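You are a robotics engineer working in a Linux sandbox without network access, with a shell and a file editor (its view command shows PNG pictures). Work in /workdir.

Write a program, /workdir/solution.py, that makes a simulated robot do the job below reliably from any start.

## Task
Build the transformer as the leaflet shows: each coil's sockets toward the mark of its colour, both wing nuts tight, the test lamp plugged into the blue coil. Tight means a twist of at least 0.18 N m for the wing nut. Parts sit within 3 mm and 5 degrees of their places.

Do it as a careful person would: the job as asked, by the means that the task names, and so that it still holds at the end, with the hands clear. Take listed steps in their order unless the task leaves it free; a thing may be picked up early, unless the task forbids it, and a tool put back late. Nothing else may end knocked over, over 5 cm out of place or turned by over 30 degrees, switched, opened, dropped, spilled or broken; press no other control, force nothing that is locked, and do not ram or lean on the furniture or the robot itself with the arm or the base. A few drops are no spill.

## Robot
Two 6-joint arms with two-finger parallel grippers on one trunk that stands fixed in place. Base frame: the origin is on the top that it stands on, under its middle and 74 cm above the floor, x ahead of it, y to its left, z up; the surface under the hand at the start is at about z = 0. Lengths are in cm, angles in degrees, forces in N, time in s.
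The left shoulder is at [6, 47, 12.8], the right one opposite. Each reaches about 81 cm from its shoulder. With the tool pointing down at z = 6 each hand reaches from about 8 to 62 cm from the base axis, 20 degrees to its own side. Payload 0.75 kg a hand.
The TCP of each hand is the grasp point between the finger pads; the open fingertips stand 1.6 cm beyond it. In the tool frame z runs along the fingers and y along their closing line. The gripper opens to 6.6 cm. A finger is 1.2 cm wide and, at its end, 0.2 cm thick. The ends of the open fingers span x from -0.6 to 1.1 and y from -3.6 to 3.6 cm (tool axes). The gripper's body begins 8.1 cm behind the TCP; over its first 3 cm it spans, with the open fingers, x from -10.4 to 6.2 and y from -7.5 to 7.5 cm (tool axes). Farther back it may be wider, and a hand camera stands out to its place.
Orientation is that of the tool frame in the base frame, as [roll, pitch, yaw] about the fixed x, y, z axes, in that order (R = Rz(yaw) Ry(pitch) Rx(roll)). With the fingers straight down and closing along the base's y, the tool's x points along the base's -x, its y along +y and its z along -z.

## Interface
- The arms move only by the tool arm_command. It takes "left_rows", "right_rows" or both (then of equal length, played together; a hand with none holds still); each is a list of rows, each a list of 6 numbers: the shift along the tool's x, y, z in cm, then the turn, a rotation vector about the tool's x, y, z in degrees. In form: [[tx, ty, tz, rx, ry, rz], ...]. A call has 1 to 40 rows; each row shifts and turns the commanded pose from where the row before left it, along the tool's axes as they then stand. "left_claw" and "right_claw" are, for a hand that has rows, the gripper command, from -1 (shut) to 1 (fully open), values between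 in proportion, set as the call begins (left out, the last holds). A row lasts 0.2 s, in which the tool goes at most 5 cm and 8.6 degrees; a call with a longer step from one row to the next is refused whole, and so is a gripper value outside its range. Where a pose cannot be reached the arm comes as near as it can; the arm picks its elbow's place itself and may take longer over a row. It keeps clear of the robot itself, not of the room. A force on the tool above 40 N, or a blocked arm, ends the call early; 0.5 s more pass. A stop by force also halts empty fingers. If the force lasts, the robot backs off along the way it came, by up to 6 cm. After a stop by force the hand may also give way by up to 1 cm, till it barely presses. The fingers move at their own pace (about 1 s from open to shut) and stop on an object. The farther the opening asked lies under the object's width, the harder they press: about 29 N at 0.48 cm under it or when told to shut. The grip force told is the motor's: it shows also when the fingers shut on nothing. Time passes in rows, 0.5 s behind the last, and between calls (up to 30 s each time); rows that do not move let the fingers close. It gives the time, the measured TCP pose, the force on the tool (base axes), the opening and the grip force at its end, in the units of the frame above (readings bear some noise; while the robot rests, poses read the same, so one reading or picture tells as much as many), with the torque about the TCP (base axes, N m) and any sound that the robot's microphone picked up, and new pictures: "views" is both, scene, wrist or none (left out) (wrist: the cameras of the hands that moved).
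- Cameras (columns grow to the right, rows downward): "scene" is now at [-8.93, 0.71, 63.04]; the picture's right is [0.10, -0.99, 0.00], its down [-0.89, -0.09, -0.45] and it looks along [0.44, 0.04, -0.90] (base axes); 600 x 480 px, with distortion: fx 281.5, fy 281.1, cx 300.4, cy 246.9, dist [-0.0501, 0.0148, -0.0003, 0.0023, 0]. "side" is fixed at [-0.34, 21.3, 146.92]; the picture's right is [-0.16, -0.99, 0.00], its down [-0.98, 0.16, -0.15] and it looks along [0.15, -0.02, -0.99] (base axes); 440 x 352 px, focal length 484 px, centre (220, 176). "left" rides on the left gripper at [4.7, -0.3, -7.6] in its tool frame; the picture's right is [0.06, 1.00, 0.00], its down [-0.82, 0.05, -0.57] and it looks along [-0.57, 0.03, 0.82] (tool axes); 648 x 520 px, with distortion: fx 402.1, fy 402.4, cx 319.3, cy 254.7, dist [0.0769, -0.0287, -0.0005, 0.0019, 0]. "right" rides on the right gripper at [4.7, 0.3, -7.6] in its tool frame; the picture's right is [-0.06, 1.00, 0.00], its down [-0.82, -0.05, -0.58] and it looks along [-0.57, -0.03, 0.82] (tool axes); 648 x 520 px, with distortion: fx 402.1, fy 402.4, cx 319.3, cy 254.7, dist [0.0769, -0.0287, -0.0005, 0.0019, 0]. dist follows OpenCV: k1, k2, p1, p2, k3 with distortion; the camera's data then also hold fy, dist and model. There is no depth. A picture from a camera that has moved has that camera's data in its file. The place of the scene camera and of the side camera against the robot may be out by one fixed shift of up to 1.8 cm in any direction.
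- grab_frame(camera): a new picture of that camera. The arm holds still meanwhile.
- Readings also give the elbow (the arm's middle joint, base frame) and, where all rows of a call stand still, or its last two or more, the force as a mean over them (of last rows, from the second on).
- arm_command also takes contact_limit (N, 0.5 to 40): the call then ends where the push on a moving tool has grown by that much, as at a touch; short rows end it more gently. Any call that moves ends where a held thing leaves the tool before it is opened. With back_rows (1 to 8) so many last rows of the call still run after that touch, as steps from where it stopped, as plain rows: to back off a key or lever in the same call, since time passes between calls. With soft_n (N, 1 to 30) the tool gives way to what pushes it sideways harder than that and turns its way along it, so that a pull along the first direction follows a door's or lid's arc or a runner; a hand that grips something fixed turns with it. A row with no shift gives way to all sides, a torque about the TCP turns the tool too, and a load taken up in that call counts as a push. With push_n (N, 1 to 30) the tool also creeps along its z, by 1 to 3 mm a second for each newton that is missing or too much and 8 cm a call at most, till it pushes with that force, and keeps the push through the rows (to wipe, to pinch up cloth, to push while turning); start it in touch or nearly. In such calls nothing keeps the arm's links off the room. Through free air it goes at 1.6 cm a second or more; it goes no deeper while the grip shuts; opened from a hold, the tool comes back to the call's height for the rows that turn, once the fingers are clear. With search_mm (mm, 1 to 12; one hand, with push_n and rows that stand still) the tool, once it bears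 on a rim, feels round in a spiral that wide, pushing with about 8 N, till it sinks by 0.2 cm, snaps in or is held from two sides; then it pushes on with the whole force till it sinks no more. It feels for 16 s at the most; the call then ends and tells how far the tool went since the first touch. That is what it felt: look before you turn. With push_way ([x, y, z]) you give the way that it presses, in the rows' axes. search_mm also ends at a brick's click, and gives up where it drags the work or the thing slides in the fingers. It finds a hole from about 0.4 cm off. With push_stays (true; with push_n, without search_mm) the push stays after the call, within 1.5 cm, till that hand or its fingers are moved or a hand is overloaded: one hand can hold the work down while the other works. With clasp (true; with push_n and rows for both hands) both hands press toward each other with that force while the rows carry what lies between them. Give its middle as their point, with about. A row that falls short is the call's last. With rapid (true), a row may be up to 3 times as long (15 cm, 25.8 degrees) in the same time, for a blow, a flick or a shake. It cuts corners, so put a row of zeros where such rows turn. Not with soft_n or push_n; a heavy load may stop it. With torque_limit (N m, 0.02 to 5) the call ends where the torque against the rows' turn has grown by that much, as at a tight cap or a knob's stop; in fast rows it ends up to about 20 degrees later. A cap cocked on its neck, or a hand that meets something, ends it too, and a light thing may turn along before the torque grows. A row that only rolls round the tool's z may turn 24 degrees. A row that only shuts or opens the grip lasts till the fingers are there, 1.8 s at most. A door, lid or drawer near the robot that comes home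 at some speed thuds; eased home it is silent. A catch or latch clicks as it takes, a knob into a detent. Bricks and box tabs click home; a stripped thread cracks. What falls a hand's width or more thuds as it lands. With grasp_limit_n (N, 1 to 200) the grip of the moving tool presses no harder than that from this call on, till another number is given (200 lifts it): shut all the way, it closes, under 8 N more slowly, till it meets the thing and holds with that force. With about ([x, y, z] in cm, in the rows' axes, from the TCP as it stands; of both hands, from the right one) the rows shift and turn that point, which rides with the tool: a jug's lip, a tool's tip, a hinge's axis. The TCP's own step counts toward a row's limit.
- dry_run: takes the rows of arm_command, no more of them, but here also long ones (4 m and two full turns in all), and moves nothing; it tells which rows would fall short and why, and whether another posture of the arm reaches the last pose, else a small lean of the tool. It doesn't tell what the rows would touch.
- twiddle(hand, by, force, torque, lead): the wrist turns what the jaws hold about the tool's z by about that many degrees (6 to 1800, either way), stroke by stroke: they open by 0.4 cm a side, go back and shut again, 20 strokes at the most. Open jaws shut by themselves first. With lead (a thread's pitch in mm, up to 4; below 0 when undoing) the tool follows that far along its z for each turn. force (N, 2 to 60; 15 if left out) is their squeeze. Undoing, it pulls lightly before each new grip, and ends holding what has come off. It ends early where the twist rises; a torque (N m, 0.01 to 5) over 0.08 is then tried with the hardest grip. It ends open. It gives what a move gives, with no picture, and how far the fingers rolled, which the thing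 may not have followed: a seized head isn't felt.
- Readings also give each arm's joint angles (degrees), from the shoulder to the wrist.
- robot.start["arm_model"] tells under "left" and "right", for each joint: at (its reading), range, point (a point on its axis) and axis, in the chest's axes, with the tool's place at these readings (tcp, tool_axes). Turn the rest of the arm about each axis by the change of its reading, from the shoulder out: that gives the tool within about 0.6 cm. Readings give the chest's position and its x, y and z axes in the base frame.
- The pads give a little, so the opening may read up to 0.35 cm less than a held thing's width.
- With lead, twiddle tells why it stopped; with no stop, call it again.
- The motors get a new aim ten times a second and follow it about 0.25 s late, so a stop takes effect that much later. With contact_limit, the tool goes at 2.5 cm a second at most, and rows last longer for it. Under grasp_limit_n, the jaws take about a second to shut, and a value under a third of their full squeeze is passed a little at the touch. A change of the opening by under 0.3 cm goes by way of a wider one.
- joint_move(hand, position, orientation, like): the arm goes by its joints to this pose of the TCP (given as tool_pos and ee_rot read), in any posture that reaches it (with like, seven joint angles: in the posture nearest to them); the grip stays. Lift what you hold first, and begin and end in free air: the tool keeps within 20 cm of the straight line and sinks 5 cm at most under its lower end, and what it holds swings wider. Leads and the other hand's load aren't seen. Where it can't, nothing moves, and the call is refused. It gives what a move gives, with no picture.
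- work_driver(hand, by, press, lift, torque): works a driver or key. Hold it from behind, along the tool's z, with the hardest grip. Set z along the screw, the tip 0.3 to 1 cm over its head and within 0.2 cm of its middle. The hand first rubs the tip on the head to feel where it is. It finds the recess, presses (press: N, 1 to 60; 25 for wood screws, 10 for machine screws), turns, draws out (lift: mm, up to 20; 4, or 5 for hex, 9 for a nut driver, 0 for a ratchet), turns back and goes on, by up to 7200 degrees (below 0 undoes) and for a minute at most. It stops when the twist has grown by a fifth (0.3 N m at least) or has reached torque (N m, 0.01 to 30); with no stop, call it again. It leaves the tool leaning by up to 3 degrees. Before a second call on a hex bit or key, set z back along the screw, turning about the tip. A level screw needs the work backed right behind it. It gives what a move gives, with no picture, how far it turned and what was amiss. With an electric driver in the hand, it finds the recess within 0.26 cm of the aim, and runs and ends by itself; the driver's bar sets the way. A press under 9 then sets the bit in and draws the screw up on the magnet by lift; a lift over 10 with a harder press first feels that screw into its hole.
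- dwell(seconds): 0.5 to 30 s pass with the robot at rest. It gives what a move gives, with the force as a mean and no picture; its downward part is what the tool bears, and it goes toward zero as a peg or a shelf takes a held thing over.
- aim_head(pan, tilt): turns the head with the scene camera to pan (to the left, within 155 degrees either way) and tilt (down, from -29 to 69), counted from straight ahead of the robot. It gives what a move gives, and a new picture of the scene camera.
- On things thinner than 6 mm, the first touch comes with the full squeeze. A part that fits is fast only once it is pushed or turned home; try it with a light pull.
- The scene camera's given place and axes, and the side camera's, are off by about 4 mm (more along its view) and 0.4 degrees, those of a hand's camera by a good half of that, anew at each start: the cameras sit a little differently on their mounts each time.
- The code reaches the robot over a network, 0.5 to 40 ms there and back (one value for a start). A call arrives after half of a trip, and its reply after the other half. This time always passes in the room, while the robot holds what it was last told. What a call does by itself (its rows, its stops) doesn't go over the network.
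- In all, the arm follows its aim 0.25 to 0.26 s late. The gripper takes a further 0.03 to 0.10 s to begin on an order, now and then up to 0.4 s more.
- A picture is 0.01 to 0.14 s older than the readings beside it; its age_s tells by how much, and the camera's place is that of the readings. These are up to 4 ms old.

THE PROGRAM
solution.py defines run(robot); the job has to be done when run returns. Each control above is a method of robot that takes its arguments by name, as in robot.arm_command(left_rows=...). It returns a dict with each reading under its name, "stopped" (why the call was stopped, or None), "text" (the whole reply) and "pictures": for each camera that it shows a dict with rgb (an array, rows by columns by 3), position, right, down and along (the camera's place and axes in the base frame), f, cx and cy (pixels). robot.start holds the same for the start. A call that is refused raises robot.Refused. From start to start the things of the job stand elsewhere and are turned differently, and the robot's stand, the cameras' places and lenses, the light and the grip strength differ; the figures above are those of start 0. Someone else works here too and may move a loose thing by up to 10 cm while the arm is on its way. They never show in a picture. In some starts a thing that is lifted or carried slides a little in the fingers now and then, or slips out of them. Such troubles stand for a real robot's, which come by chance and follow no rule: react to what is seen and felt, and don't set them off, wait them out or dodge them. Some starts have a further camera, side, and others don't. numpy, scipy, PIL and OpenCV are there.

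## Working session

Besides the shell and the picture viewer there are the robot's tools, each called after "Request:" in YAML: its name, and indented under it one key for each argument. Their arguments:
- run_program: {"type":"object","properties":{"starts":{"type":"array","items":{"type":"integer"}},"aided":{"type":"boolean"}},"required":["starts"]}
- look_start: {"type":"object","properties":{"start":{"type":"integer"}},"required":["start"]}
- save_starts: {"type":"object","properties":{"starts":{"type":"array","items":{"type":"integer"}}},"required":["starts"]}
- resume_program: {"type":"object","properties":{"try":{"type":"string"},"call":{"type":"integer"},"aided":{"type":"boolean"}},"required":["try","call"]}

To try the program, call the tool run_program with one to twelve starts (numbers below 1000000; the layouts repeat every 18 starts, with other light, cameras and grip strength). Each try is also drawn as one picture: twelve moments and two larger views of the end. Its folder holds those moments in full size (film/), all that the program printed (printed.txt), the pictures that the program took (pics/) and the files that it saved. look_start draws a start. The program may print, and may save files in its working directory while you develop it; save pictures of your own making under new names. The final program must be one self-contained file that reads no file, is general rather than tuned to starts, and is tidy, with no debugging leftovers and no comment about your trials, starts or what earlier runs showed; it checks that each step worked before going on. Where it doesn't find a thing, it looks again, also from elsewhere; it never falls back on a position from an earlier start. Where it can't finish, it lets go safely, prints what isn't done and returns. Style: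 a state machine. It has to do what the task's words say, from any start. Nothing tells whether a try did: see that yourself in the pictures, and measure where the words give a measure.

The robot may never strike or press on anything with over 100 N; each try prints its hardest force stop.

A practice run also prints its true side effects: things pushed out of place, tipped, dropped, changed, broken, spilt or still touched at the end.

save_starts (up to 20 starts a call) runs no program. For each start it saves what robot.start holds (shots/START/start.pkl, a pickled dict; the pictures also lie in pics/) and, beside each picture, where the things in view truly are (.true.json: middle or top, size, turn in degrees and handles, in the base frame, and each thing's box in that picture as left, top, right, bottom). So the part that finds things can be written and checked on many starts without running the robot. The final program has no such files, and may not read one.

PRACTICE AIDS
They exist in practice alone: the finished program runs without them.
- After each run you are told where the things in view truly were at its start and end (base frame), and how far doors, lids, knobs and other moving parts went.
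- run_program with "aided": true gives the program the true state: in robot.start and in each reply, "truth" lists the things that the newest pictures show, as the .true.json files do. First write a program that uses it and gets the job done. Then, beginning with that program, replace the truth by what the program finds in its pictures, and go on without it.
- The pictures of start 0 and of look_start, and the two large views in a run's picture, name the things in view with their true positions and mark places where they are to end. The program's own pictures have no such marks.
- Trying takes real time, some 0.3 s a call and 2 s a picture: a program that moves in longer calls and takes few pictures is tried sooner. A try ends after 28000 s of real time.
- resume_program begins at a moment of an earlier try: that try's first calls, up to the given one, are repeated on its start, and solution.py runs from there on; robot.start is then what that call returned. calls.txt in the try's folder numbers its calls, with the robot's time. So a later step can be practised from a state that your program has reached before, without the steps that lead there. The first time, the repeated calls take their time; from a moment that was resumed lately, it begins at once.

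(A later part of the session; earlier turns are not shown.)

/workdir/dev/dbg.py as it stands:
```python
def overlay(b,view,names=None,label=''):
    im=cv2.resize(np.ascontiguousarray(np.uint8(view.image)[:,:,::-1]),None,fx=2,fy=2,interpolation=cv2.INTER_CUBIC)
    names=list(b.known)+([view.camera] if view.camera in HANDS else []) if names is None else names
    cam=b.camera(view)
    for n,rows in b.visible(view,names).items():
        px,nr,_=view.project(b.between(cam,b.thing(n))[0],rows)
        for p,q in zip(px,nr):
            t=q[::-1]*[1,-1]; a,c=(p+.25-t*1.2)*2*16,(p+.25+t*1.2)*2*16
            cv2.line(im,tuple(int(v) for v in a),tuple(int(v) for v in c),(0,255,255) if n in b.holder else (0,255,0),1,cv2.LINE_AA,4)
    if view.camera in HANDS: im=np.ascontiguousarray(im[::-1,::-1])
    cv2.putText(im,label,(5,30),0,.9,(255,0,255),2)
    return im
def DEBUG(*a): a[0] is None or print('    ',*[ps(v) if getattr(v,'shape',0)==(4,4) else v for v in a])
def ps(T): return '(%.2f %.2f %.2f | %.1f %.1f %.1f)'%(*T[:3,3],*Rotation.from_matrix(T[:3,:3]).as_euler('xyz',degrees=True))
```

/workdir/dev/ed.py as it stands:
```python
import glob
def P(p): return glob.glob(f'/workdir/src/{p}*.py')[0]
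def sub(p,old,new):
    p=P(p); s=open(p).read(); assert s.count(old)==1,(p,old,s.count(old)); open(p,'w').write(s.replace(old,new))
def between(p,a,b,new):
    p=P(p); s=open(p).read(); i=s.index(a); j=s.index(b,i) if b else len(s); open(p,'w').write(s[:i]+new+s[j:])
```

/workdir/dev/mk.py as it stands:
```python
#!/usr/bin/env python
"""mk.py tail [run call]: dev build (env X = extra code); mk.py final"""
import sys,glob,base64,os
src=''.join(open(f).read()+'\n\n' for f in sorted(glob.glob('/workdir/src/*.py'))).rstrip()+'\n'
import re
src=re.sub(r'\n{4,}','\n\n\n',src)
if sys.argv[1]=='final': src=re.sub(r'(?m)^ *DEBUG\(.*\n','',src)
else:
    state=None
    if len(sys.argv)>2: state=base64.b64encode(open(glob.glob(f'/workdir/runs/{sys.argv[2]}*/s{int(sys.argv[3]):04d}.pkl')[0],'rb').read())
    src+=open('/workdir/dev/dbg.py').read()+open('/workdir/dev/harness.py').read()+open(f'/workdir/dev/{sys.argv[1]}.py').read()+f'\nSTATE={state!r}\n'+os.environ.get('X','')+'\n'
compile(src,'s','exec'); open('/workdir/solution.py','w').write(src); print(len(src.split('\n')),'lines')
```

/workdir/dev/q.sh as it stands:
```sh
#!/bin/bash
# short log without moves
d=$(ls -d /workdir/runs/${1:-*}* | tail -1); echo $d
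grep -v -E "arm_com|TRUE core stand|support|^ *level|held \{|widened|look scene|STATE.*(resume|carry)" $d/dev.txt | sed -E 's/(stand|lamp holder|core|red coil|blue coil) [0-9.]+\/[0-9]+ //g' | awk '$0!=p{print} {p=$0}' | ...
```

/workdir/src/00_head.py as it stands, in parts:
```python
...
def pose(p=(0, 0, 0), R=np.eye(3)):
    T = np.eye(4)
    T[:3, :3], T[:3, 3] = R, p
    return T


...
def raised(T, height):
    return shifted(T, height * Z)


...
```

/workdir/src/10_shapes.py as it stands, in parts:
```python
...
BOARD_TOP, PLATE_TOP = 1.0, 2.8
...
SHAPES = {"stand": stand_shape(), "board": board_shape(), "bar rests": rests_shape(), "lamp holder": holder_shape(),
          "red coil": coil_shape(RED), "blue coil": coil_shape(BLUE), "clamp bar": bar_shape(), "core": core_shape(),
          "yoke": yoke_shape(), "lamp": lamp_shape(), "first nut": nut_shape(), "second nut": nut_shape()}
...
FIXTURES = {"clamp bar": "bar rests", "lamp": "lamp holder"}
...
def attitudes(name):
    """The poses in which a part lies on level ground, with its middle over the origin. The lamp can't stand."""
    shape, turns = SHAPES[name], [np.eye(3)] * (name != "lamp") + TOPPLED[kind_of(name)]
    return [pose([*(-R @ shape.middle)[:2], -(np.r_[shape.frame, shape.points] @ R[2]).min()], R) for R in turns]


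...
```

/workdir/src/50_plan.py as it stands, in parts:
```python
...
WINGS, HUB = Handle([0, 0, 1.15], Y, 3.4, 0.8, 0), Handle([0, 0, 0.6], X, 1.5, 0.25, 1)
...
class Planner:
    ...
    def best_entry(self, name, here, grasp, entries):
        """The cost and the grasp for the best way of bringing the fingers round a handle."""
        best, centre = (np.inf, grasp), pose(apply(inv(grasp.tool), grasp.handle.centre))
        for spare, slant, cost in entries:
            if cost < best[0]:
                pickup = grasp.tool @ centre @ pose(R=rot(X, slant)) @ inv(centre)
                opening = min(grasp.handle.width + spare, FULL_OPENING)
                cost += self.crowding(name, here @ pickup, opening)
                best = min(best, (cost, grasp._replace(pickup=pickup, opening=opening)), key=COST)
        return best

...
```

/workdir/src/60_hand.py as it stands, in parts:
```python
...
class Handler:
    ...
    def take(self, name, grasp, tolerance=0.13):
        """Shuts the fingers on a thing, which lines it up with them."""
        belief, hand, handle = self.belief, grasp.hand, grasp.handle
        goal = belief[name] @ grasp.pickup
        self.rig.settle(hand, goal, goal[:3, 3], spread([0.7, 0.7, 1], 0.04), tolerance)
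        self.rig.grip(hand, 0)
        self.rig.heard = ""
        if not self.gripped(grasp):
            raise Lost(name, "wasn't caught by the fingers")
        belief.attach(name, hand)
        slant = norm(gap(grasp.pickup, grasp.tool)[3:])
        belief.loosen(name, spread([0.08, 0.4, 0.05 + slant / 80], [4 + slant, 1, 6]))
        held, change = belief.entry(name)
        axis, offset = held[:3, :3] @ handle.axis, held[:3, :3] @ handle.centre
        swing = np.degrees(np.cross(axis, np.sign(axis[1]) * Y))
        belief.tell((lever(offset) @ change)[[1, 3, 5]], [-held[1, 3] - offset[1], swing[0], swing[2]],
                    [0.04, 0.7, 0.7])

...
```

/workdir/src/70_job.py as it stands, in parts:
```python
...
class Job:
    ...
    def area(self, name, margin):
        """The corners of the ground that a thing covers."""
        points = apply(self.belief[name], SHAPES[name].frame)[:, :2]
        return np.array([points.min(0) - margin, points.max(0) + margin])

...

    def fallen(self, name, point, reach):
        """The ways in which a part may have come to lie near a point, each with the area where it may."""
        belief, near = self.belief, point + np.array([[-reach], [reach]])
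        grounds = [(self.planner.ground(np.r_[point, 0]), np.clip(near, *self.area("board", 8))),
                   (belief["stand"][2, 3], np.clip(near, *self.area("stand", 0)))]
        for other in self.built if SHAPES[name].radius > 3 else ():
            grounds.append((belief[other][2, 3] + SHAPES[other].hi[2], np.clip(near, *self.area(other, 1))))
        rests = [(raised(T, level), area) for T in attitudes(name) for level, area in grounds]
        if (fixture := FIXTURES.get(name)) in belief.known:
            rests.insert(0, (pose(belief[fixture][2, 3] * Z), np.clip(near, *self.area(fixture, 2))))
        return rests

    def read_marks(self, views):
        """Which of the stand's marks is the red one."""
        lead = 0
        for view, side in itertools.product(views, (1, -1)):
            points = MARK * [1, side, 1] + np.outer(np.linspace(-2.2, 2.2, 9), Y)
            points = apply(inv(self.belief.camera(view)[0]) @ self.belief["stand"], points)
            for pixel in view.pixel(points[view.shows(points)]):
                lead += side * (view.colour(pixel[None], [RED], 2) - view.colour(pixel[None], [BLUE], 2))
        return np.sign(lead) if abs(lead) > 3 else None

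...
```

View /tmp/m.png

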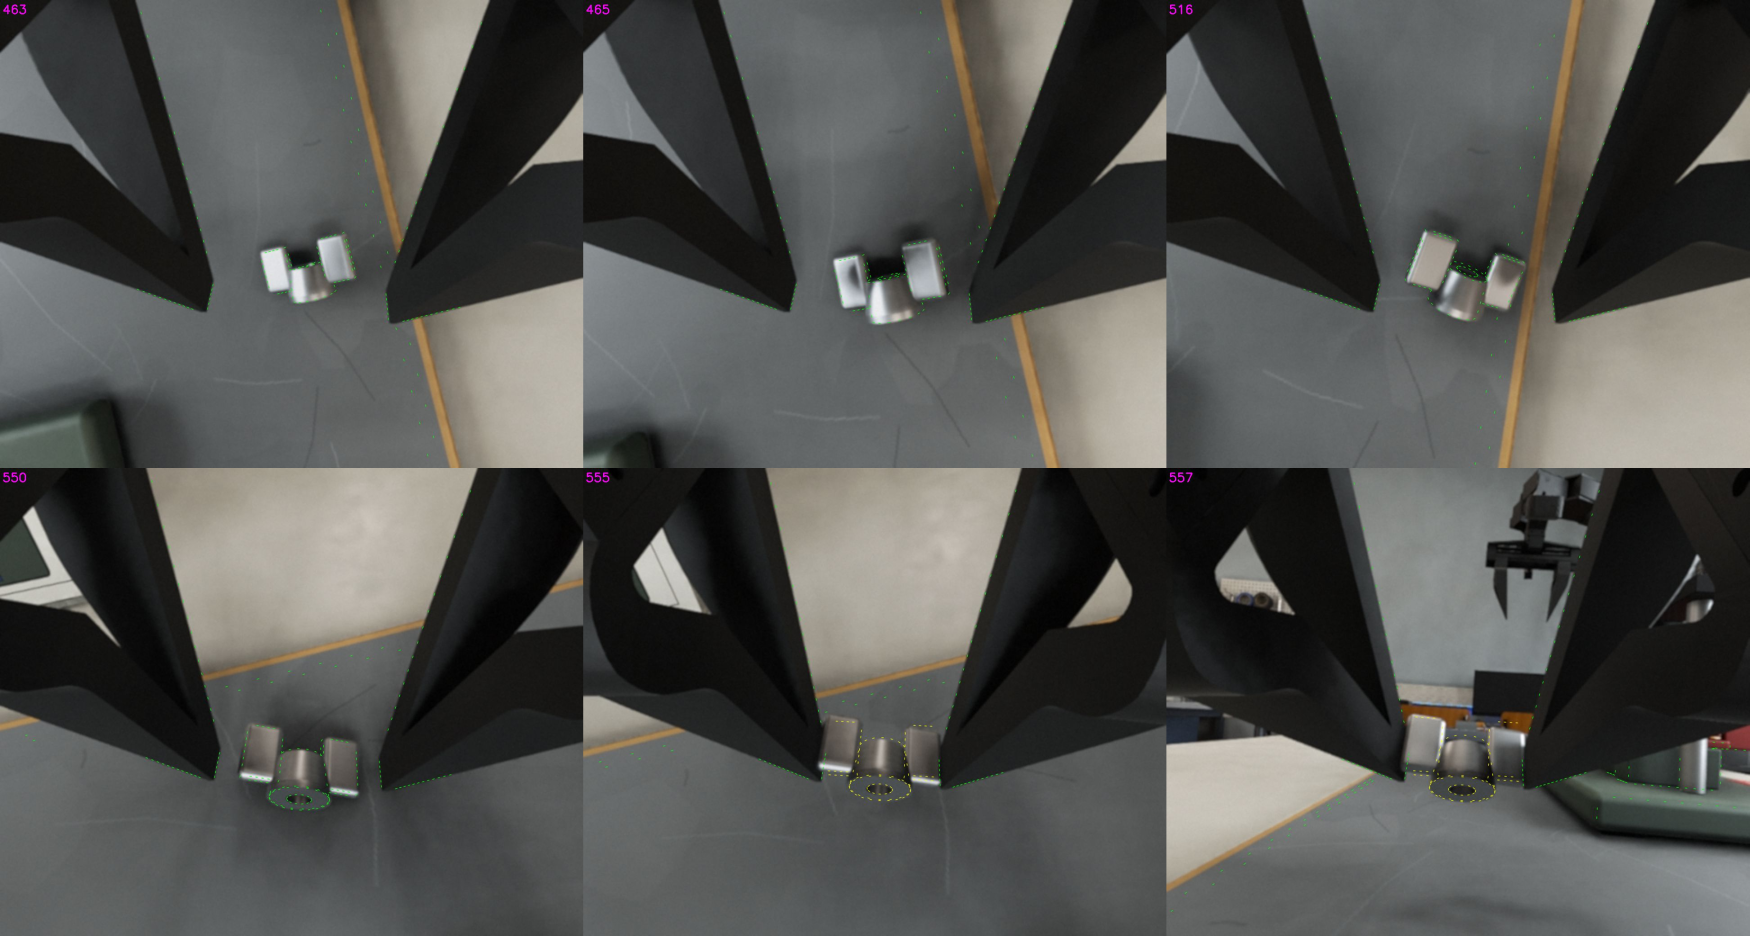

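```bash
cd /workdir; cat > /tmp/e.py <<'EOF'
from ed import *
sub('50','''        """The cost and the grasp for the best way of bringing the fingers round a handle."""
''','''        """The cost and the grasp for the best way round a handle. Wings roll away under a steep slant."""
''')
sub('50','''            if cost < best[0]:
                pickup =''','''            if cost < best[0] and (grasp.handle is not WINGS or abs(slant) < 20):
                pickup =''')
sub('60','''                    [0.04, 0.7, 0.7])''','''                    [0.04, 0.7 + slant, 0.7])''')
between('70','    def fallen(','    def read_marks','''    def fallen(self, name, point, reach):
        """The ways in which a part may have come to lie near a point, each with the area where it may."""
        belief, board, near = self.belief, self.area("board", 0), point + np.array([[-reach], [reach]])
        grounds = [(belief["board"][2, 3], board), (belief["stand"][2, 3], self.area("stand", 0))]
        for other in self.built if SHAPES[name].radius > 3 else ():
            grounds.append((belief[other][2, 3] + SHAPES[other].hi[2], self.area(other, 1)))
        for end, axis in itertools.product((0, 1), repeat=2):
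            beside = self.area("board", 8)
            beside[1 - end, axis] = board[end, axis]
            grounds.append((belief["board"][2, 3] - BOARD_TOP, beside))
        rests = [(raised(T, level), area) for level, area in grounds for T in attitudes(name)]
        if (fixture := FIXTURES.get(name)) in belief.known:
            rests.insert(0, (pose(belief[fixture][2, 3] * Z), self.area(fixture, 2)))
        return [(rest, np.clip(near, *area)) for rest, area in rests]

''')
EOF
PYTHONPATH=dev python /tmp/e.py; W=200 dev/q.sh 022_start4 | grep -n -A12 "DROP" | head -60; X="STOP=('plug','confirm')" python dev/mk.py job 022_start4 520
```

```text
24:DROP core (35.17 19.41 2.46 | 0.1 1.5 -0.3) 1 27
25-Trouble at the core: injected drop.
26-   TRUE iron core [34.7, 19.1, 4.6] -81.0 0 [1.0, 8.2]
27-== STATE 22 recover core
28-== STATE 24 survey core
29-  #29 look right clamp bar 0.75/100 yoke 0.80/95 lamp 0.72/60 first nut 0.68/69 second nut 0.75/69
30-  #29 look left clamp bar 0.83/104 yoke 0.74/96 lamp 0.74/51 first nut 0.64/74 second nut 0.61/77
31-   TRUE iron core [34.7, 19.1, 4.6] -81.0 0 [1.0, 8.2]
32-     cand core left 0.68 (34.49 18.91 1.01 | -0.0 0.0 9.3) False
33-== STATE 29 choose core
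34-     grasp left (0.00 -3.70 5.72 | 180.0 0.0 0.0) stand (0.00 0.00 0.00 | 0.0 0.0 180.0)
35-== STATE 29 pick core
36-  #32 look left core 0.81/91
--
106:DROP yoke (33.38 -17.75 10.60 | 0.1 1.7 52.6) 6 17
107-Trouble at the yoke: injected drop.
108-   TRUE iron yoke [33.4, -17.0, 2.0] -103.0 0 [1.0, 3.0]
109-== STATE 159 recover yoke
110-== STATE 161 survey yoke
111-  #166 look right clamp bar 0.66/99 lamp 0.72/62 first nut 0.75/69 second nut 0.76/69
112-  #166 look left clamp bar 0.76/92 lamp 0.79/51 first nut 0.68/64 second nut 0.62/63
113-   TRUE iron yoke [33.4, -17.0, 2.0] -103.0 0 [1.0, 3.0]
114-     cand yoke left 0.68 (33.12 -17.25 1.03 | -0.0 0.0 166.8) False
115-== STATE 166 choose yoke
116-     grasp right (0.00 0.00 1.97 | 180.0 0.0 -90.0) core (0.00 0.00 6.60 | 0.0 0.0 180.0)
117-== STATE 166 pick yoke
118-  #169 look right clamp bar 0.73/102 lamp 0.76/61 first nut 0.44/3 yoke 0.93/67
--
164:DROP first nut (21.68 -15.21 10.80 | -1.8 -2.3 105.9) 4 18
165-Trouble at the first nut: injected drop.
166-   TRUE wing nut [22.0, -15.0, 2.0] -164.0 0 [1.0, 3.0]
167-   TRUE wing nut [23.3, -21.2, 2.0] -160.0 0 [1.0, 3.0]
168-== STATE 240 recover first nut
169-== STATE 242 survey first nut
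170-  #247 look right clamp bar 0.89/91 yoke 0.53/25 lamp 0.65/63 second nut 0.74/69
171-  #247 look left clamp bar 0.85/78 yoke 0.47/12 lamp 0.69/51 second nut 0.65/47
172-   TRUE wing nut [22.0, -15.0, 2.0] -164.0 0 [1.0, 3.0]
173-   TRUE wing nut [23.3, -21.2, 2.0] -160.0 0 [1.0, 3.0]
174-     cand first nut right 0.25 (21.80 -15.22 0.99 | -0.0 -0.0 100.5) False
175-     cand first nut right 0.28 (21.79 -15.22 1.00 | -0.0 -0.0 101.3) False
176-== STATE 247 choose first nut
--
260:DROP second nut (23.91 -18.88 6.53 | 0.1 0.9 95.2) 3 12
261-Trouble at the second nut: injected drop.
262-   TRUE wing nut [26.6, 5.8, 13.2] 18.0 0 [12.2, 14.2]
263-   TRUE wing nut [24.1, -18.7, 2.0] -175.0 0 [1.0, 3.0]
264-== STATE 399 recover second nut
265-== STATE 401 survey second nut
266-  #406 look right clamp bar 0.81/65 yoke 0.61/13 lamp 0.77/60 first nut 0.63/79
267-  #406 look left clamp bar 0.85/58 yoke 0.50/10 lamp 0.77/51 first nut 0.71/77
268-   TRUE wing nut [26.6, 5.8, 13.2] 18.0 0 [12.2, 14.2]
269-   TRUE wing nut [24.1, -18.7, 2.0] -175.0 0 [1.0, 3.0]
270-     cand second nut right 0.33 (23.98 -18.92 1.03 | 0.0 0.0 95.7) False
271-== STATE 406 choose second nut
272-     grasp right (0.00 0.00 1.97 | 180.0 0.0 0.0) stand (0.00 -7.80 9.40 | 0.0 0.0 135.0)
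--
330:DROP lamp (21.99 -14.43 14.49 | -4.9 -19.7 109.9) 16 27
331-Trouble at the lamp: injected drop.
332-   TRUE test lamp [37.1, -24.5, 1.9] 92.0 90 [1.0, 2.7]
333-== STATE 520 recover lamp
2080 lines
```

Request:
resume_program:
  try: "022_start4"
  call: 520
  aided: true

```text
start 4: the program ran to its end; ended at 950 s after 74 calls; force stops 0; side effects: tf lamp is still touched; picture: runs/025_start4/film.png
truly, at the start (base frame, cm): iron core middle [35.6, 19.5, 4.6], turned -90.0 degrees; red coil middle [24.5, 22.8, 3.1], turned -82.0 degrees; blue coil middle [24.8, 14.1, 3.1], turned -96.0 degrees; iron yoke middle [38.4, -27.5, 2.0], turned -4.0 degrees; clamp bar middle [29.8, -22.5, 2.2], turned -90.0 degrees; wing nut middle [20.9, -16.0, 2.0], turned -160.0 degrees; wing nut middle [23.3, -21.2, 2.0], turned -160.0 degrees; test lamp middle [22.1, -27.5, 3.8], turned -90.0 degrees; core stand middle [25.3, -2.0, 7.2], turned -90.0 degrees; grey work board middle [30.6, -2.0, 1.3], turned -90.0 degrees; red banana plug middle [22.0, 36.0, 0.6], turned 94.0 degrees; red patch lead middle [37.0, 38.0, 0.2]; red banana plug middle [22.0, 40.0, 0.6], turned 117.0 degrees; knurled nut middle [21.9, -44.5, 1.7], turned 180.0 degrees; yellow banana plug middle [22.0, 42.4, 0.6], turned -95.0 degrees; yellow patch lead middle [37.0, 44.4, 0.2]
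truly, at the end (base frame, cm): iron core middle [26.6, -2.1, 6.4], turned 90.0 degrees; red coil middle [25.2, 1.5, 6.9], turned -89.0 degrees; blue coil middle [25.3, -5.8, 6.9], turned -90.0 degrees; iron yoke middle [26.6, -2.1, 10.4], turned 90.0 degrees; clamp bar middle [26.5, -2.2, 11.8], turned 90.0 degrees; wing nut middle [26.6, 5.7, 13.2], turned 18.0 degrees; wing nut middle [26.6, -9.9, 13.2], turned -167.0 degrees; test lamp middle [22.5, -5.8, 7.7], turned -90.0 degrees; core stand middle [25.3, -2.1, 7.2], turned -90.0 degrees; grey work board middle [30.6, -2.1, 1.3], turned -90.0 degrees; red banana plug middle [22.0, 36.0, 0.6], turned 94.0 degrees; red banana plug middle [22.0, 40.0, 0.6], turned 117.0 degrees; red patch lead middle [37.0, 38.0, 0.2]; yellow banana plug middle [22.0, 42.4, 0.6], turned -95.0 degrees; yellow patch lead middle [37.0, 44.4, 0.2]; yellow banana plug middle [22.0, 46.4, 0.6], turned 91.0 degrees
```

```bash
cd /workdir; W=210 dev/q.sh 025 | head -90; W=200 dev/q.sh 022_start0 | grep -A4 "DROP" | head -60
```

```text
/workdir/runs/025_start4
victims []
   TRUE test lamp [37.1, -24.5, 1.9] 92.0 90 [1.0, 2.7]
== STATE 520 recover lamp
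== STATE 523 survey lamp
  #528 look right clamp bar 0.90/58 yoke 0.79/13 first nut 0.61/79 second nut 0.72/68
  #528 look left clamp bar 0.91/43 yoke 0.62/10 first nut 0.71/77 second nut 0.73/78
   TRUE test lamp [37.1, -24.5, 1.9] 92.0 90 [1.0, 2.7]
     cand lamp right 0.13 (37.20 -24.76 1.05 | -0.6 -0.5 2.7) True
     cand lamp left 0.90 (38.11 -24.70 2.01 | -124.0 89.2 58.4) True
== STATE 528 choose lamp
     grasp right (-1.10 0.00 1.88 | 180.0 -50.0 0.0) 5.2 lamp holder (0.00 0.00 0.00 | 0.0 0.0 180.0)
== STATE 528 pick lamp
  #531 look right lamp 0.92/36
  #533 look right lamp 0.83/62
  #535 look right lamp 0.77/62
  #540 look right  | lamp (-0.87 0.01 2.17 | -179.9 -49.3 0.1)
   TRUE test lamp [37.1, -24.4, 4.1] 91.0 89 [3.2, 5.0]
== STATE 540 place lamp
  #542 look right | lamp (-0.83 0.01 2.12 | -179.6 -49.2 -0.1)
     before (0.19 0.20 3.57 | -0.8 -0.2 -179.2) [0.03 0.03 0.06]
     afar [ 0.82 47.9 ] (0.18 0.20 3.53 | -0.8 0.0 -179.2) [0.02 0.03 0.05]
  #544 look left clamp bar 0.82/38 yoke 0.65/9 first nut 0.72/77 | lamp (-0.84 0.01 2.14 | -179.6 -49.3 -0.2)
     before (0.18 0.20 3.53 | -0.8 0.0 -179.2) [0.02 0.03 0.05]
     afar [0. 0.] (0.18 0.20 3.53 | -0.8 0.0 -179.2) [0.02 0.03 0.05]
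  #549 look right | lamp (-0.82 0.00 2.11 | -179.4 -49.2 -0.3)
     hover (0.00 -0.01 1.54 | 0.3 -0.2 0.9) [0.04 0.04 0.07 0.36 0.35 0.35]
  #558 look right | lamp (-0.81 -0.01 2.05 | -179.1 -49.8 -0.5)
     end (-0.05 -0.03 0.07 | -0.1 -0.2 1.3)
   TRUE test lamp [22.1, -27.5, 3.8] 92.0 0 [1.3, 6.2]
== STATE 558 release lamp
  #563 look right lamp 0.87/54
     released (-0.43 -21.63 -3.80 | 0.3 0.3 -178.7)
== STATE 563 choose lamp
     grasp right (-0.18 0.00 1.95 | 180.0 -10.0 0.0) 5.2 blue coil (-4.19 0.00 1.70 | 0.0 0.0 0.0)
== STATE 563 pick lamp
  #565 look right lamp 0.85/43
  #567 look right lamp 0.79/53
  #569 look right lamp 0.78/56
  #573 look right | lamp (-0.16 0.00 2.00 | 179.4 -10.0 -0.0)
   TRUE test lamp [22.1, -27.6, 6.1] 92.0 0 [3.7, 8.6]
== STATE 573 place lamp
  #575 look right clamp bar 0.77/17 yoke 0.97/15 second nut 0.79/18 | lamp (-0.17 0.02 1.97 | 178.9 -10.5 0.0)
  #580 look right clamp bar 0.76/14 yoke 0.97/8 | lamp (-0.17 0.03 1.96 | 178.9 -10.6 0.0)
     hover (0.04 0.01 1.59 | -0.4 0.2 -0.3) [0.05 0.05 0.06 0.46 0.31 0.37]
  #594 look right clamp bar 0.75/10 | lamp (-0.18 0.03 1.96 | 179.0 -10.8 -0.4)
     end (-0.06 -0.02 0.01 | -0.6 0.8 0.9)
   TRUE test lamp [22.5, -5.8, 7.7] -90.0 1 [5.2, 10.1]
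== STATE 594 plug lamp
cpu 20.51713845
DROP blue coil (21.50 7.04 15.59 | 0.2 0.3 -3.4) 9 14
Trouble at the blue coil: injected drop.
   TRUE blue coil [20.3, 6.7, 11.1] -94.0 0 [9.0, 13.2]
== STATE 96 recover blue coil
== STATE 98 survey blue coil
```

```bash
cd /workdir; X="STOP=('confirm',)" python dev/mk.py job 022_start0 96
```

```text
2080 lines
```

Request:
resume_program:
  try: "022_start0"
  call: 96
  aided: true

```text
start 0: the program ran to its end; ended at 272 s after 49 calls; force stops 0; side effects: none; picture: runs/026_start0/film.png
truly, at the start (base frame, cm): iron core middle [30.6, 24.5, 4.6], turned -90.0 degrees; red coil middle [19.5, 27.8, 3.1], turned -82.0 degrees; blue coil middle [19.8, 19.1, 3.1], turned -96.0 degrees; iron yoke middle [33.4, -22.5, 2.0], turned -4.0 degrees; clamp bar middle [24.8, -17.5, 2.2], turned -90.0 degrees; wing nut middle [15.9, -11.0, 2.0], turned -160.0 degrees; wing nut middle [18.3, -16.2, 2.0], turned -160.0 degrees; test lamp middle [17.1, -22.5, 3.8], turned -90.0 degrees; core stand middle [20.4, 3.0, 7.2], turned -90.0 degrees; grey work board middle [25.6, 3.0, 1.3], turned -90.0 degrees; transformer leaflet middle [54.9, 41.2, 13.3], turned -89.0 degrees; red patch lead middle [32.0, 43.0, 0.2]; red banana plug middle [17.0, 41.0, 0.6], turned 94.0 degrees; yellow patch lead middle [32.0, 49.4, 0.2]; red banana plug middle [17.0, 45.0, 0.6], turned 117.0 degrees; yellow banana plug middle [17.0, 47.4, 0.6], turned -95.0 degrees
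truly, at the end (base frame, cm): iron core middle [21.6, 2.9, 6.4], turned 90.0 degrees; red coil middle [20.3, 6.5, 6.9], turned -90.0 degrees; blue coil middle [20.4, -0.9, 6.9], turned -90.0 degrees; iron yoke middle [33.4, -22.5, 2.0], turned -4.0 degrees; clamp bar middle [24.8, -17.5, 2.2], turned -90.0 degrees; wing nut middle [15.9, -11.0, 2.0], turned -160.0 degrees; wing nut middle [18.3, -16.2, 2.0], turned -160.0 degrees; test lamp middle [17.1, -22.5, 3.8], turned -90.0 degrees; core stand middle [20.4, 3.0, 7.2], turned -90.0 degrees; grey work board middle [25.6, 3.0, 1.3], turned -90.0 degrees; knurled nut middle [16.9, -39.5, 1.7], turned 180.0 degrees; class computer middle [29.1, -49.0, 3.7], turned 0.0 degrees; repair board middle [35.1, -45.5, 0.5], turned 0.0 degrees; air duct middle [47.3, -40.0, 1.7], turned 0.0 degrees; fan middle [46.6, -51.5, 1.8], turned 12.0 degrees; red banana plug middle [17.0, 41.0, 0.6], turned 94.0 degrees
```

```bash
cd /workdir; W=210 dev/q.sh 026 | head -70;  X="STOP=('confirm',)" python dev/mk.py job 022_start1 186
```

```text
/workdir/runs/026_start0
victims []
   TRUE blue coil [20.3, 6.7, 11.1] -94.0 0 [9.0, 13.2]
== STATE 96 recover blue coil
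== STATE 99 survey blue coil
  #104 look right clamp bar 0.76/100 yoke 0.80/95 lamp 0.71/61 first nut 0.73/69 second nut 0.75/69
  #104 look left clamp bar 0.70/104 yoke 0.78/96 lamp 0.70/51 first nut 0.36/74 second nut 0.60/77
   TRUE blue coil [20.3, 6.7, 11.1] -94.0 0 [9.0, 13.2]
     cand blue coil left 0.98 (21.78 6.41 9.04 | -0.0 0.1 -3.9) False
== STATE 104 choose blue coil
     grasp left (0.00 0.00 3.82 | 180.0 0.0 90.0) 6.6 core (-0.00 3.70 2.00 | 0.0 0.0 -180.0)
== STATE 104 pick blue coil
  #107 look left clamp bar 0.91/88 yoke 0.83/96 lamp 0.78/50 first nut 0.64/75 second nut 0.69/76 blue coil 0.84/135
  #109 look left clamp bar 0.91/88 yoke 0.81/93 lamp 0.76/51 first nut 0.63/74 second nut 0.66/76 blue coil 0.79/138
  #111 look left clamp bar 0.90/88 yoke 0.80/92 lamp 0.78/44 first nut 0.69/74 second nut 0.68/76 blue coil 0.73/107
  #116 look left clamp bar 0.90/86 yoke 0.83/58 lamp 0.78/51 first nut 0.69/74 second nut 0.69/76 | blue coil (0.02 -0.01 3.76 | 179.7 -0.0 90.0)
   TRUE blue coil [20.2, 6.8, 12.9] -93.0 1 [10.7, 15.0]
== STATE 116 place blue coil
  #118 look left clamp bar 0.91/45 yoke 0.82/50 lamp 0.79/51 second nut 0.66/6 | blue coil (0.02 -0.01 3.76 | 179.8 -0.0 89.9)
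  #123 look left clamp bar 0.90/51 yoke 0.83/53 lamp 0.77/53 first nut 0.49/5 second nut 0.66/70 | blue coil (0.02 -0.01 3.76 | 179.7 -0.0 89.9)
     hover (0.01 -0.09 4.90 | 0.3 -1.0 -0.0) [0.03 0.03 0.04 0.18 0.17 0.14]
  #140 look left clamp bar 0.84/67 yoke 0.83/52 lamp 0.84/51 first nut 0.62/54 second nut 0.61/76 | blue coil (0.01 -0.02 3.76 | 179.5 -0.1 90.1)
     end (0.05 -0.04 0.09 | -0.3 -0.8 -0.2)
   TRUE blue coil [20.3, -0.9, 6.9] -90.0 1 [4.7, 9.1]
== STATE 140 release blue coil
  #145 look left clamp bar 0.88/88 yoke 0.82/84 lamp 0.80/59 first nut 0.64/73 second nut 0.66/76 blue coil 0.82/123
     released (0.02 -0.02 0.02 | -0.4 0.5 0.2)
== STATE 145 choose blue coil
   TRUE blue coil [20.4, -0.9, 6.9] -90.0 0 [4.8, 9.0]
== STATE 145 confirm blue coil
cpu 34.580976222
2080 lines
```

Request:
resume_program:
  try: "022_start1"
  call: 186
  aided: true

```text
start 1: the program ran to its end; ended at 399 s after 78 calls; force stops 0; side effects: none; picture: runs/027_start1/film.png
truly, at the start (base frame, cm): iron core middle [35.6, 24.5, 4.6], turned -90.0 degrees; red coil middle [24.5, 27.8, 3.1], turned -82.0 degrees; blue coil middle [24.8, 19.1, 3.1], turned -96.0 degrees; iron yoke middle [38.4, -22.5, 2.0], turned -4.0 degrees; clamp bar middle [29.8, -17.5, 2.2], turned -90.0 degrees; wing nut middle [20.9, -11.0, 2.0], turned -160.0 degrees; wing nut middle [23.3, -16.2, 2.0], turned -160.0 degrees; test lamp middle [22.1, -22.5, 3.8], turned -90.0 degrees; core stand middle [25.4, 3.0, 7.2], turned -90.0 degrees; grey work board middle [30.6, 3.0, 1.3], turned -90.0 degrees; red banana plug middle [22.0, 41.0, 0.6], turned 94.0 degrees; red patch lead middle [37.0, 43.0, 0.2]; red banana plug middle [22.0, 45.0, 0.6], turned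 117.0 degrees; knurled nut middle [21.9, -39.5, 1.7], turned 180.0 degrees; transformer leaflet middle [60.1, 39.9, 13.3], turned -90.0 degrees; yellow banana plug middle [22.0, 47.4, 0.6], turned -95.0 degrees
truly, at the end (base frame, cm): iron core middle [26.6, 3.0, 6.4], turned 90.0 degrees; red coil middle [25.3, 6.7, 6.9], turned -90.0 degrees; blue coil middle [25.2, -0.7, 6.9], turned -88.0 degrees; iron yoke middle [26.6, 3.1, 10.4], turned 89.0 degrees; clamp bar middle [29.8, -17.5, 2.2], turned -90.0 degrees; wing nut middle [20.9, -11.0, 2.0], turned -160.0 degrees; wing nut middle [23.3, -16.2, 2.0], turned -160.0 degrees; test lamp middle [22.1, -22.5, 3.8], turned -90.0 degrees; core stand middle [25.4, 3.0, 7.2], turned -90.0 degrees; grey work board middle [30.6, 3.0, 1.3], turned -90.0 degrees; red banana plug middle [22.0, 41.0, 0.6], turned 94.0 degrees; red banana plug middle [22.0, 45.0, 0.6], turned 117.0 degrees; red patch lead middle [37.0, 43.0, 0.2]; yellow banana plug middle [22.0, 47.4, 0.6], turned -95.0 degrees; yellow banana plug middle [22.0, 51.4, 0.6], turned 91.0 degrees; yellow patch lead middle [37.0, 49.4, 0.2]
```

```bash
cd /workdir; W=210 dev/q.sh 027 | head -70;  X="STOP=('confirm',)" python dev/mk.py job 022_start5 173
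```

```text
/workdir/runs/027_start1
victims []
   TRUE iron yoke [30.9, -6.5, 3.8] 54.0 0 [2.8, 4.8]
== STATE 186 recover yoke
== STATE 188 survey yoke
  #193 look right clamp bar 0.74/100 lamp 0.76/60 first nut 0.76/69 second nut 0.79/59
  #193 look left clamp bar 0.56/94 lamp 0.66/51 first nut 0.55/65 second nut 0.64/61
   TRUE iron yoke [30.9, -6.5, 3.8] 54.0 0 [2.8, 4.8]
     cand yoke right 0.68 (30.55 -6.71 2.80 | -0.0 0.0 144.1) False
== STATE 193 choose yoke
     grasp right (-0.25 0.16 1.92 | 165.0 10.0 90.0) 3.2 core (0.00 0.00 6.60 | 0.0 0.0 0.0)
== STATE 193 pick yoke
  #196 look right yoke 0.91/48
  #198 look right yoke 0.91/58
  #200 look right clamp bar 0.88/14 yoke 0.78/70
  #207 look right | yoke (0.18 -0.02 1.66 | -170.0 -0.6 90.0)
   TRUE iron yoke [30.9, -6.7, 5.5] 57.0 15 [4.2, 6.7]
== STATE 207 place yoke
  #209 look right | yoke (0.23 -0.02 1.92 | -168.8 -0.5 90.1)
  #215 look right | yoke (0.24 -0.02 1.91 | -169.5 -0.5 90.0)
     hover (-0.00 -0.04 0.60 | 0.4 -0.7 0.1) [0.07 0.07 0.06 0.26 0.81 0.25]
  #224 look right | yoke (0.24 -0.02 1.92 | -169.0 -0.6 90.1)
     end (-0.13 -0.07 0.55 | -0.2 -0.3 -0.1)
     before (-0.10 -0.08 7.15 | -0.2 -0.3 0.9) [0.06 0.06 0.03]
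     afar [ 0.81 34.  ] (-0.11 -0.08 7.16 | -0.2 -0.3 0.9) [0.06 0.06 0.03]
  #226 look left clamp bar 0.75/40 first nut 0.60/13 second nut 0.58/39 | yoke (0.24 -0.02 1.92 | -169.0 -0.6 90.1)
     before (-0.10 -0.09 7.16 | -0.2 -0.3 1.1) [0.06 0.06 0.03]
     afar [ 0.52 67.5 ] (-0.10 -0.11 7.13 | -0.3 -0.2 1.1) [0.06 0.06 0.02]
  #230 look right | yoke (0.24 -0.02 1.94 | -169.1 -0.7 90.1)
     hover (-0.07 -0.16 0.97 | -0.3 -0.4 0.1) [0.07 0.08 0.06 0.25 0.63 0.88]
  #241 look right | yoke (0.25 -0.01 1.93 | -168.1 -0.5 89.9)
     end (-0.01 -0.10 0.48 | 0.1 -0.3 0.7)
     before (-0.08 -0.08 7.08 | 0.1 -0.3 -0.1) [0.07 0.08 0.03]
     afar [ 0.74 33.5 ] (-0.07 -0.06 7.07 | 0.1 -0.3 -0.0) [0.07 0.08 0.03]
  #243 look left clamp bar 0.71/39 first nut 0.49/11 second nut 0.58/42 | yoke (0.26 -0.01 1.93 | -168.1 -0.4 89.9)
     before (-0.07 -0.06 7.07 | 0.1 -0.3 -0.1) [0.07 0.08 0.03]
     afar [ 0.38 67.5 ] (-0.07 -0.06 7.07 | 0.1 -0.3 -0.1) [0.07 0.08 0.03]
  #249 look right | yoke (0.26 -0.01 1.92 | -168.1 -0.4 89.9)
     hover (0.00 -0.11 0.77 | -0.2 -0.1 0.2) [0.08 0.09 0.05 0.25 0.58 1.74]
  #259 look right | yoke (0.27 -0.01 1.92 | -167.8 -0.4 89.9)
     end (-0.08 -0.12 0.04 | -0.1 -0.2 0.1)
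   TRUE iron yoke [26.6, 3.1, 10.4] 89.0 0 [9.4, 11.5]
== STATE 259 release yoke
  #264 look right yoke 0.93/52
     released (-0.04 -0.01 0.17 | 0.6 -0.3 0.0)
== STATE 264 choose yoke
   TRUE iron yoke [26.6, 3.1, 10.4] 89.0 0 [9.4, 11.4]
== STATE 264 confirm yoke
cpu 22.50697278
2080 lines
```

Request:
resume_program:
  try: "022_start5"
  call: 173
  aided: true

```text
start 5: the program ran to its end; ended at 360 s after 38 calls; force stops 0; side effects: none; picture: runs/028_start5/film.png
truly, at the start (base frame, cm): iron core middle [35.6, 19.5, 4.6], turned -90.0 degrees; red coil middle [24.5, 22.8, 3.1], turned -82.0 degrees; blue coil middle [24.8, 14.1, 3.1], turned -96.0 degrees; iron yoke middle [38.4, -27.5, 2.0], turned -4.0 degrees; clamp bar middle [29.8, -22.5, 2.2], turned -90.0 degrees; wing nut middle [20.9, -16.0, 2.0], turned -160.0 degrees; wing nut middle [23.3, -21.2, 2.0], turned -160.0 degrees; test lamp middle [22.1, -27.5, 3.8], turned -90.0 degrees; core stand middle [25.3, -2.0, 7.2], turned -90.0 degrees; grey work board middle [30.6, -2.0, 1.3], turned -90.0 degrees; red banana plug middle [22.0, 36.0, 0.6], turned 94.0 degrees; red patch lead middle [37.0, 38.0, 0.2]; knurled nut middle [21.9, -44.5, 1.7], turned 180.0 degrees; red banana plug middle [22.0, 40.0, 0.6], turned 117.0 degrees; transformer leaflet middle [60.6, 36.5, 13.3], turned -90.0 degrees; yellow banana plug middle [22.0, 42.4, 0.6], turned -95.0 degrees
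truly, at the end (base frame, cm): iron core middle [26.7, -2.1, 6.4], turned 90.0 degrees; red coil middle [25.4, 1.5, 6.9], turned -90.0 degrees; blue coil middle [25.4, -5.9, 6.9], turned -90.0 degrees; iron yoke middle [26.7, -2.1, 10.4], turned 91.0 degrees; clamp bar middle [29.8, -22.6, 2.2], turned -90.0 degrees; wing nut middle [20.9, -16.0, 2.0], turned -160.0 degrees; wing nut middle [23.3, -21.2, 2.0], turned -160.0 degrees; test lamp middle [22.1, -27.5, 3.8], turned -90.0 degrees; core stand middle [25.4, -2.1, 7.2], turned -90.0 degrees; grey work board middle [30.6, -2.1, 1.3], turned -90.0 degrees; red banana plug middle [22.0, 36.0, 0.6], turned 94.0 degrees; red banana plug middle [22.0, 40.0, 0.6], turned 117.0 degrees; red patch lead middle [37.0, 38.0, 0.2]; yellow banana plug middle [22.0, 42.4, 0.6], turned -95.0 degrees; yellow banana plug middle [22.0, 46.4, 0.6], turned 91.0 degrees; yellow patch lead middle [37.0, 44.4, 0.2]
```

```bash
cd /workdir; W=210 dev/q.sh 028 | head -70
```

```text
/workdir/runs/028_start5
victims []
   TRUE iron yoke [33.4, -4.6, 2.0] -95.0 180 [1.0, 3.0]
== STATE 173 recover yoke
== STATE 175 survey yoke
  #180 look right clamp bar 0.72/100 lamp 0.68/60 first nut 0.71/59 second nut 0.75/69
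  #180 look left clamp bar 0.73/92 lamp 0.72/51 first nut 0.65/64 second nut 0.56/64
   TRUE iron yoke [33.4, -4.6, 2.0] -95.0 180 [1.0, 3.0]
     cand yoke left 0.44 (33.54 -4.54 1.01 | -0.0 0.0 -4.5) False
== STATE 180 examine yoke
  #183 look right clamp bar 0.60/30 first nut 0.76/40
   TRUE iron yoke [33.4, -4.6, 2.0] -95.0 180 [1.0, 3.0]
     closely [33.54 -4.54  2.01] 
     cand yoke right 0.78 (33.58 -4.49 0.98 | 0.2 -0.3 -4.6) False
== STATE 183 choose yoke
     grasp right (0.30 3.60 2.11 | -165.0 -10.0 90.0) 3.2 core (0.00 0.00 6.60 | 0.0 0.0 0.0)
== STATE 183 pick yoke
  #185 look right clamp bar 0.85/46 second nut 0.63/73 yoke 0.80/82
  #187 look right clamp bar 0.85/34 yoke 0.77/83
  #189 look right clamp bar 0.74/6 yoke 0.75/86
  #193 look right clamp bar 0.84/28 | yoke (-3.92 -0.05 1.30 | 169.6 0.3 90.5)
   TRUE iron yoke [33.6, -4.8, 3.4] -93.0 166 [2.1, 4.7]
== STATE 193 place yoke
  #195 look right | yoke (-3.90 -0.03 1.29 | 169.9 0.4 90.6)
  #200 look right | yoke (-3.91 -0.02 1.29 | 169.9 0.7 90.5)
     hover (-0.01 -0.03 0.87 | 0.1 -0.1 0.3) [0.03 0.03 0.03 0.25 0.88 0.19]
  #206 look right | yoke (-3.91 -0.01 1.29 | 169.7 0.6 90.3)
     end (0.00 0.00 0.04 | -0.3 0.4 0.5)
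   TRUE iron yoke [26.7, -2.1, 10.4] 90.0 179 [9.4, 11.5]
== STATE 206 release yoke
  #211 look right yoke 0.95/86
     released (0.02 0.02 0.02 | 0.0 0.4 1.0)
== STATE 211 choose yoke
   TRUE iron yoke [26.7, -2.1, 10.4] 91.0 180 [9.4, 11.4]
== STATE 211 confirm yoke
cpu 48.864403892
```

```bash
cd /workdir; ls runs | tail -5; rm -rf /tmp/src_028; cp -r src /tmp/src_028; python dev/mk.py job; df -h /workdir | tail -1; du -sh runs
```

```text
024_start6
025_start4
026_start0
027_start1
028_start5
2080 lines
/dev/vda        252G  6.2G   75G   8% /
4.4G	runs
```

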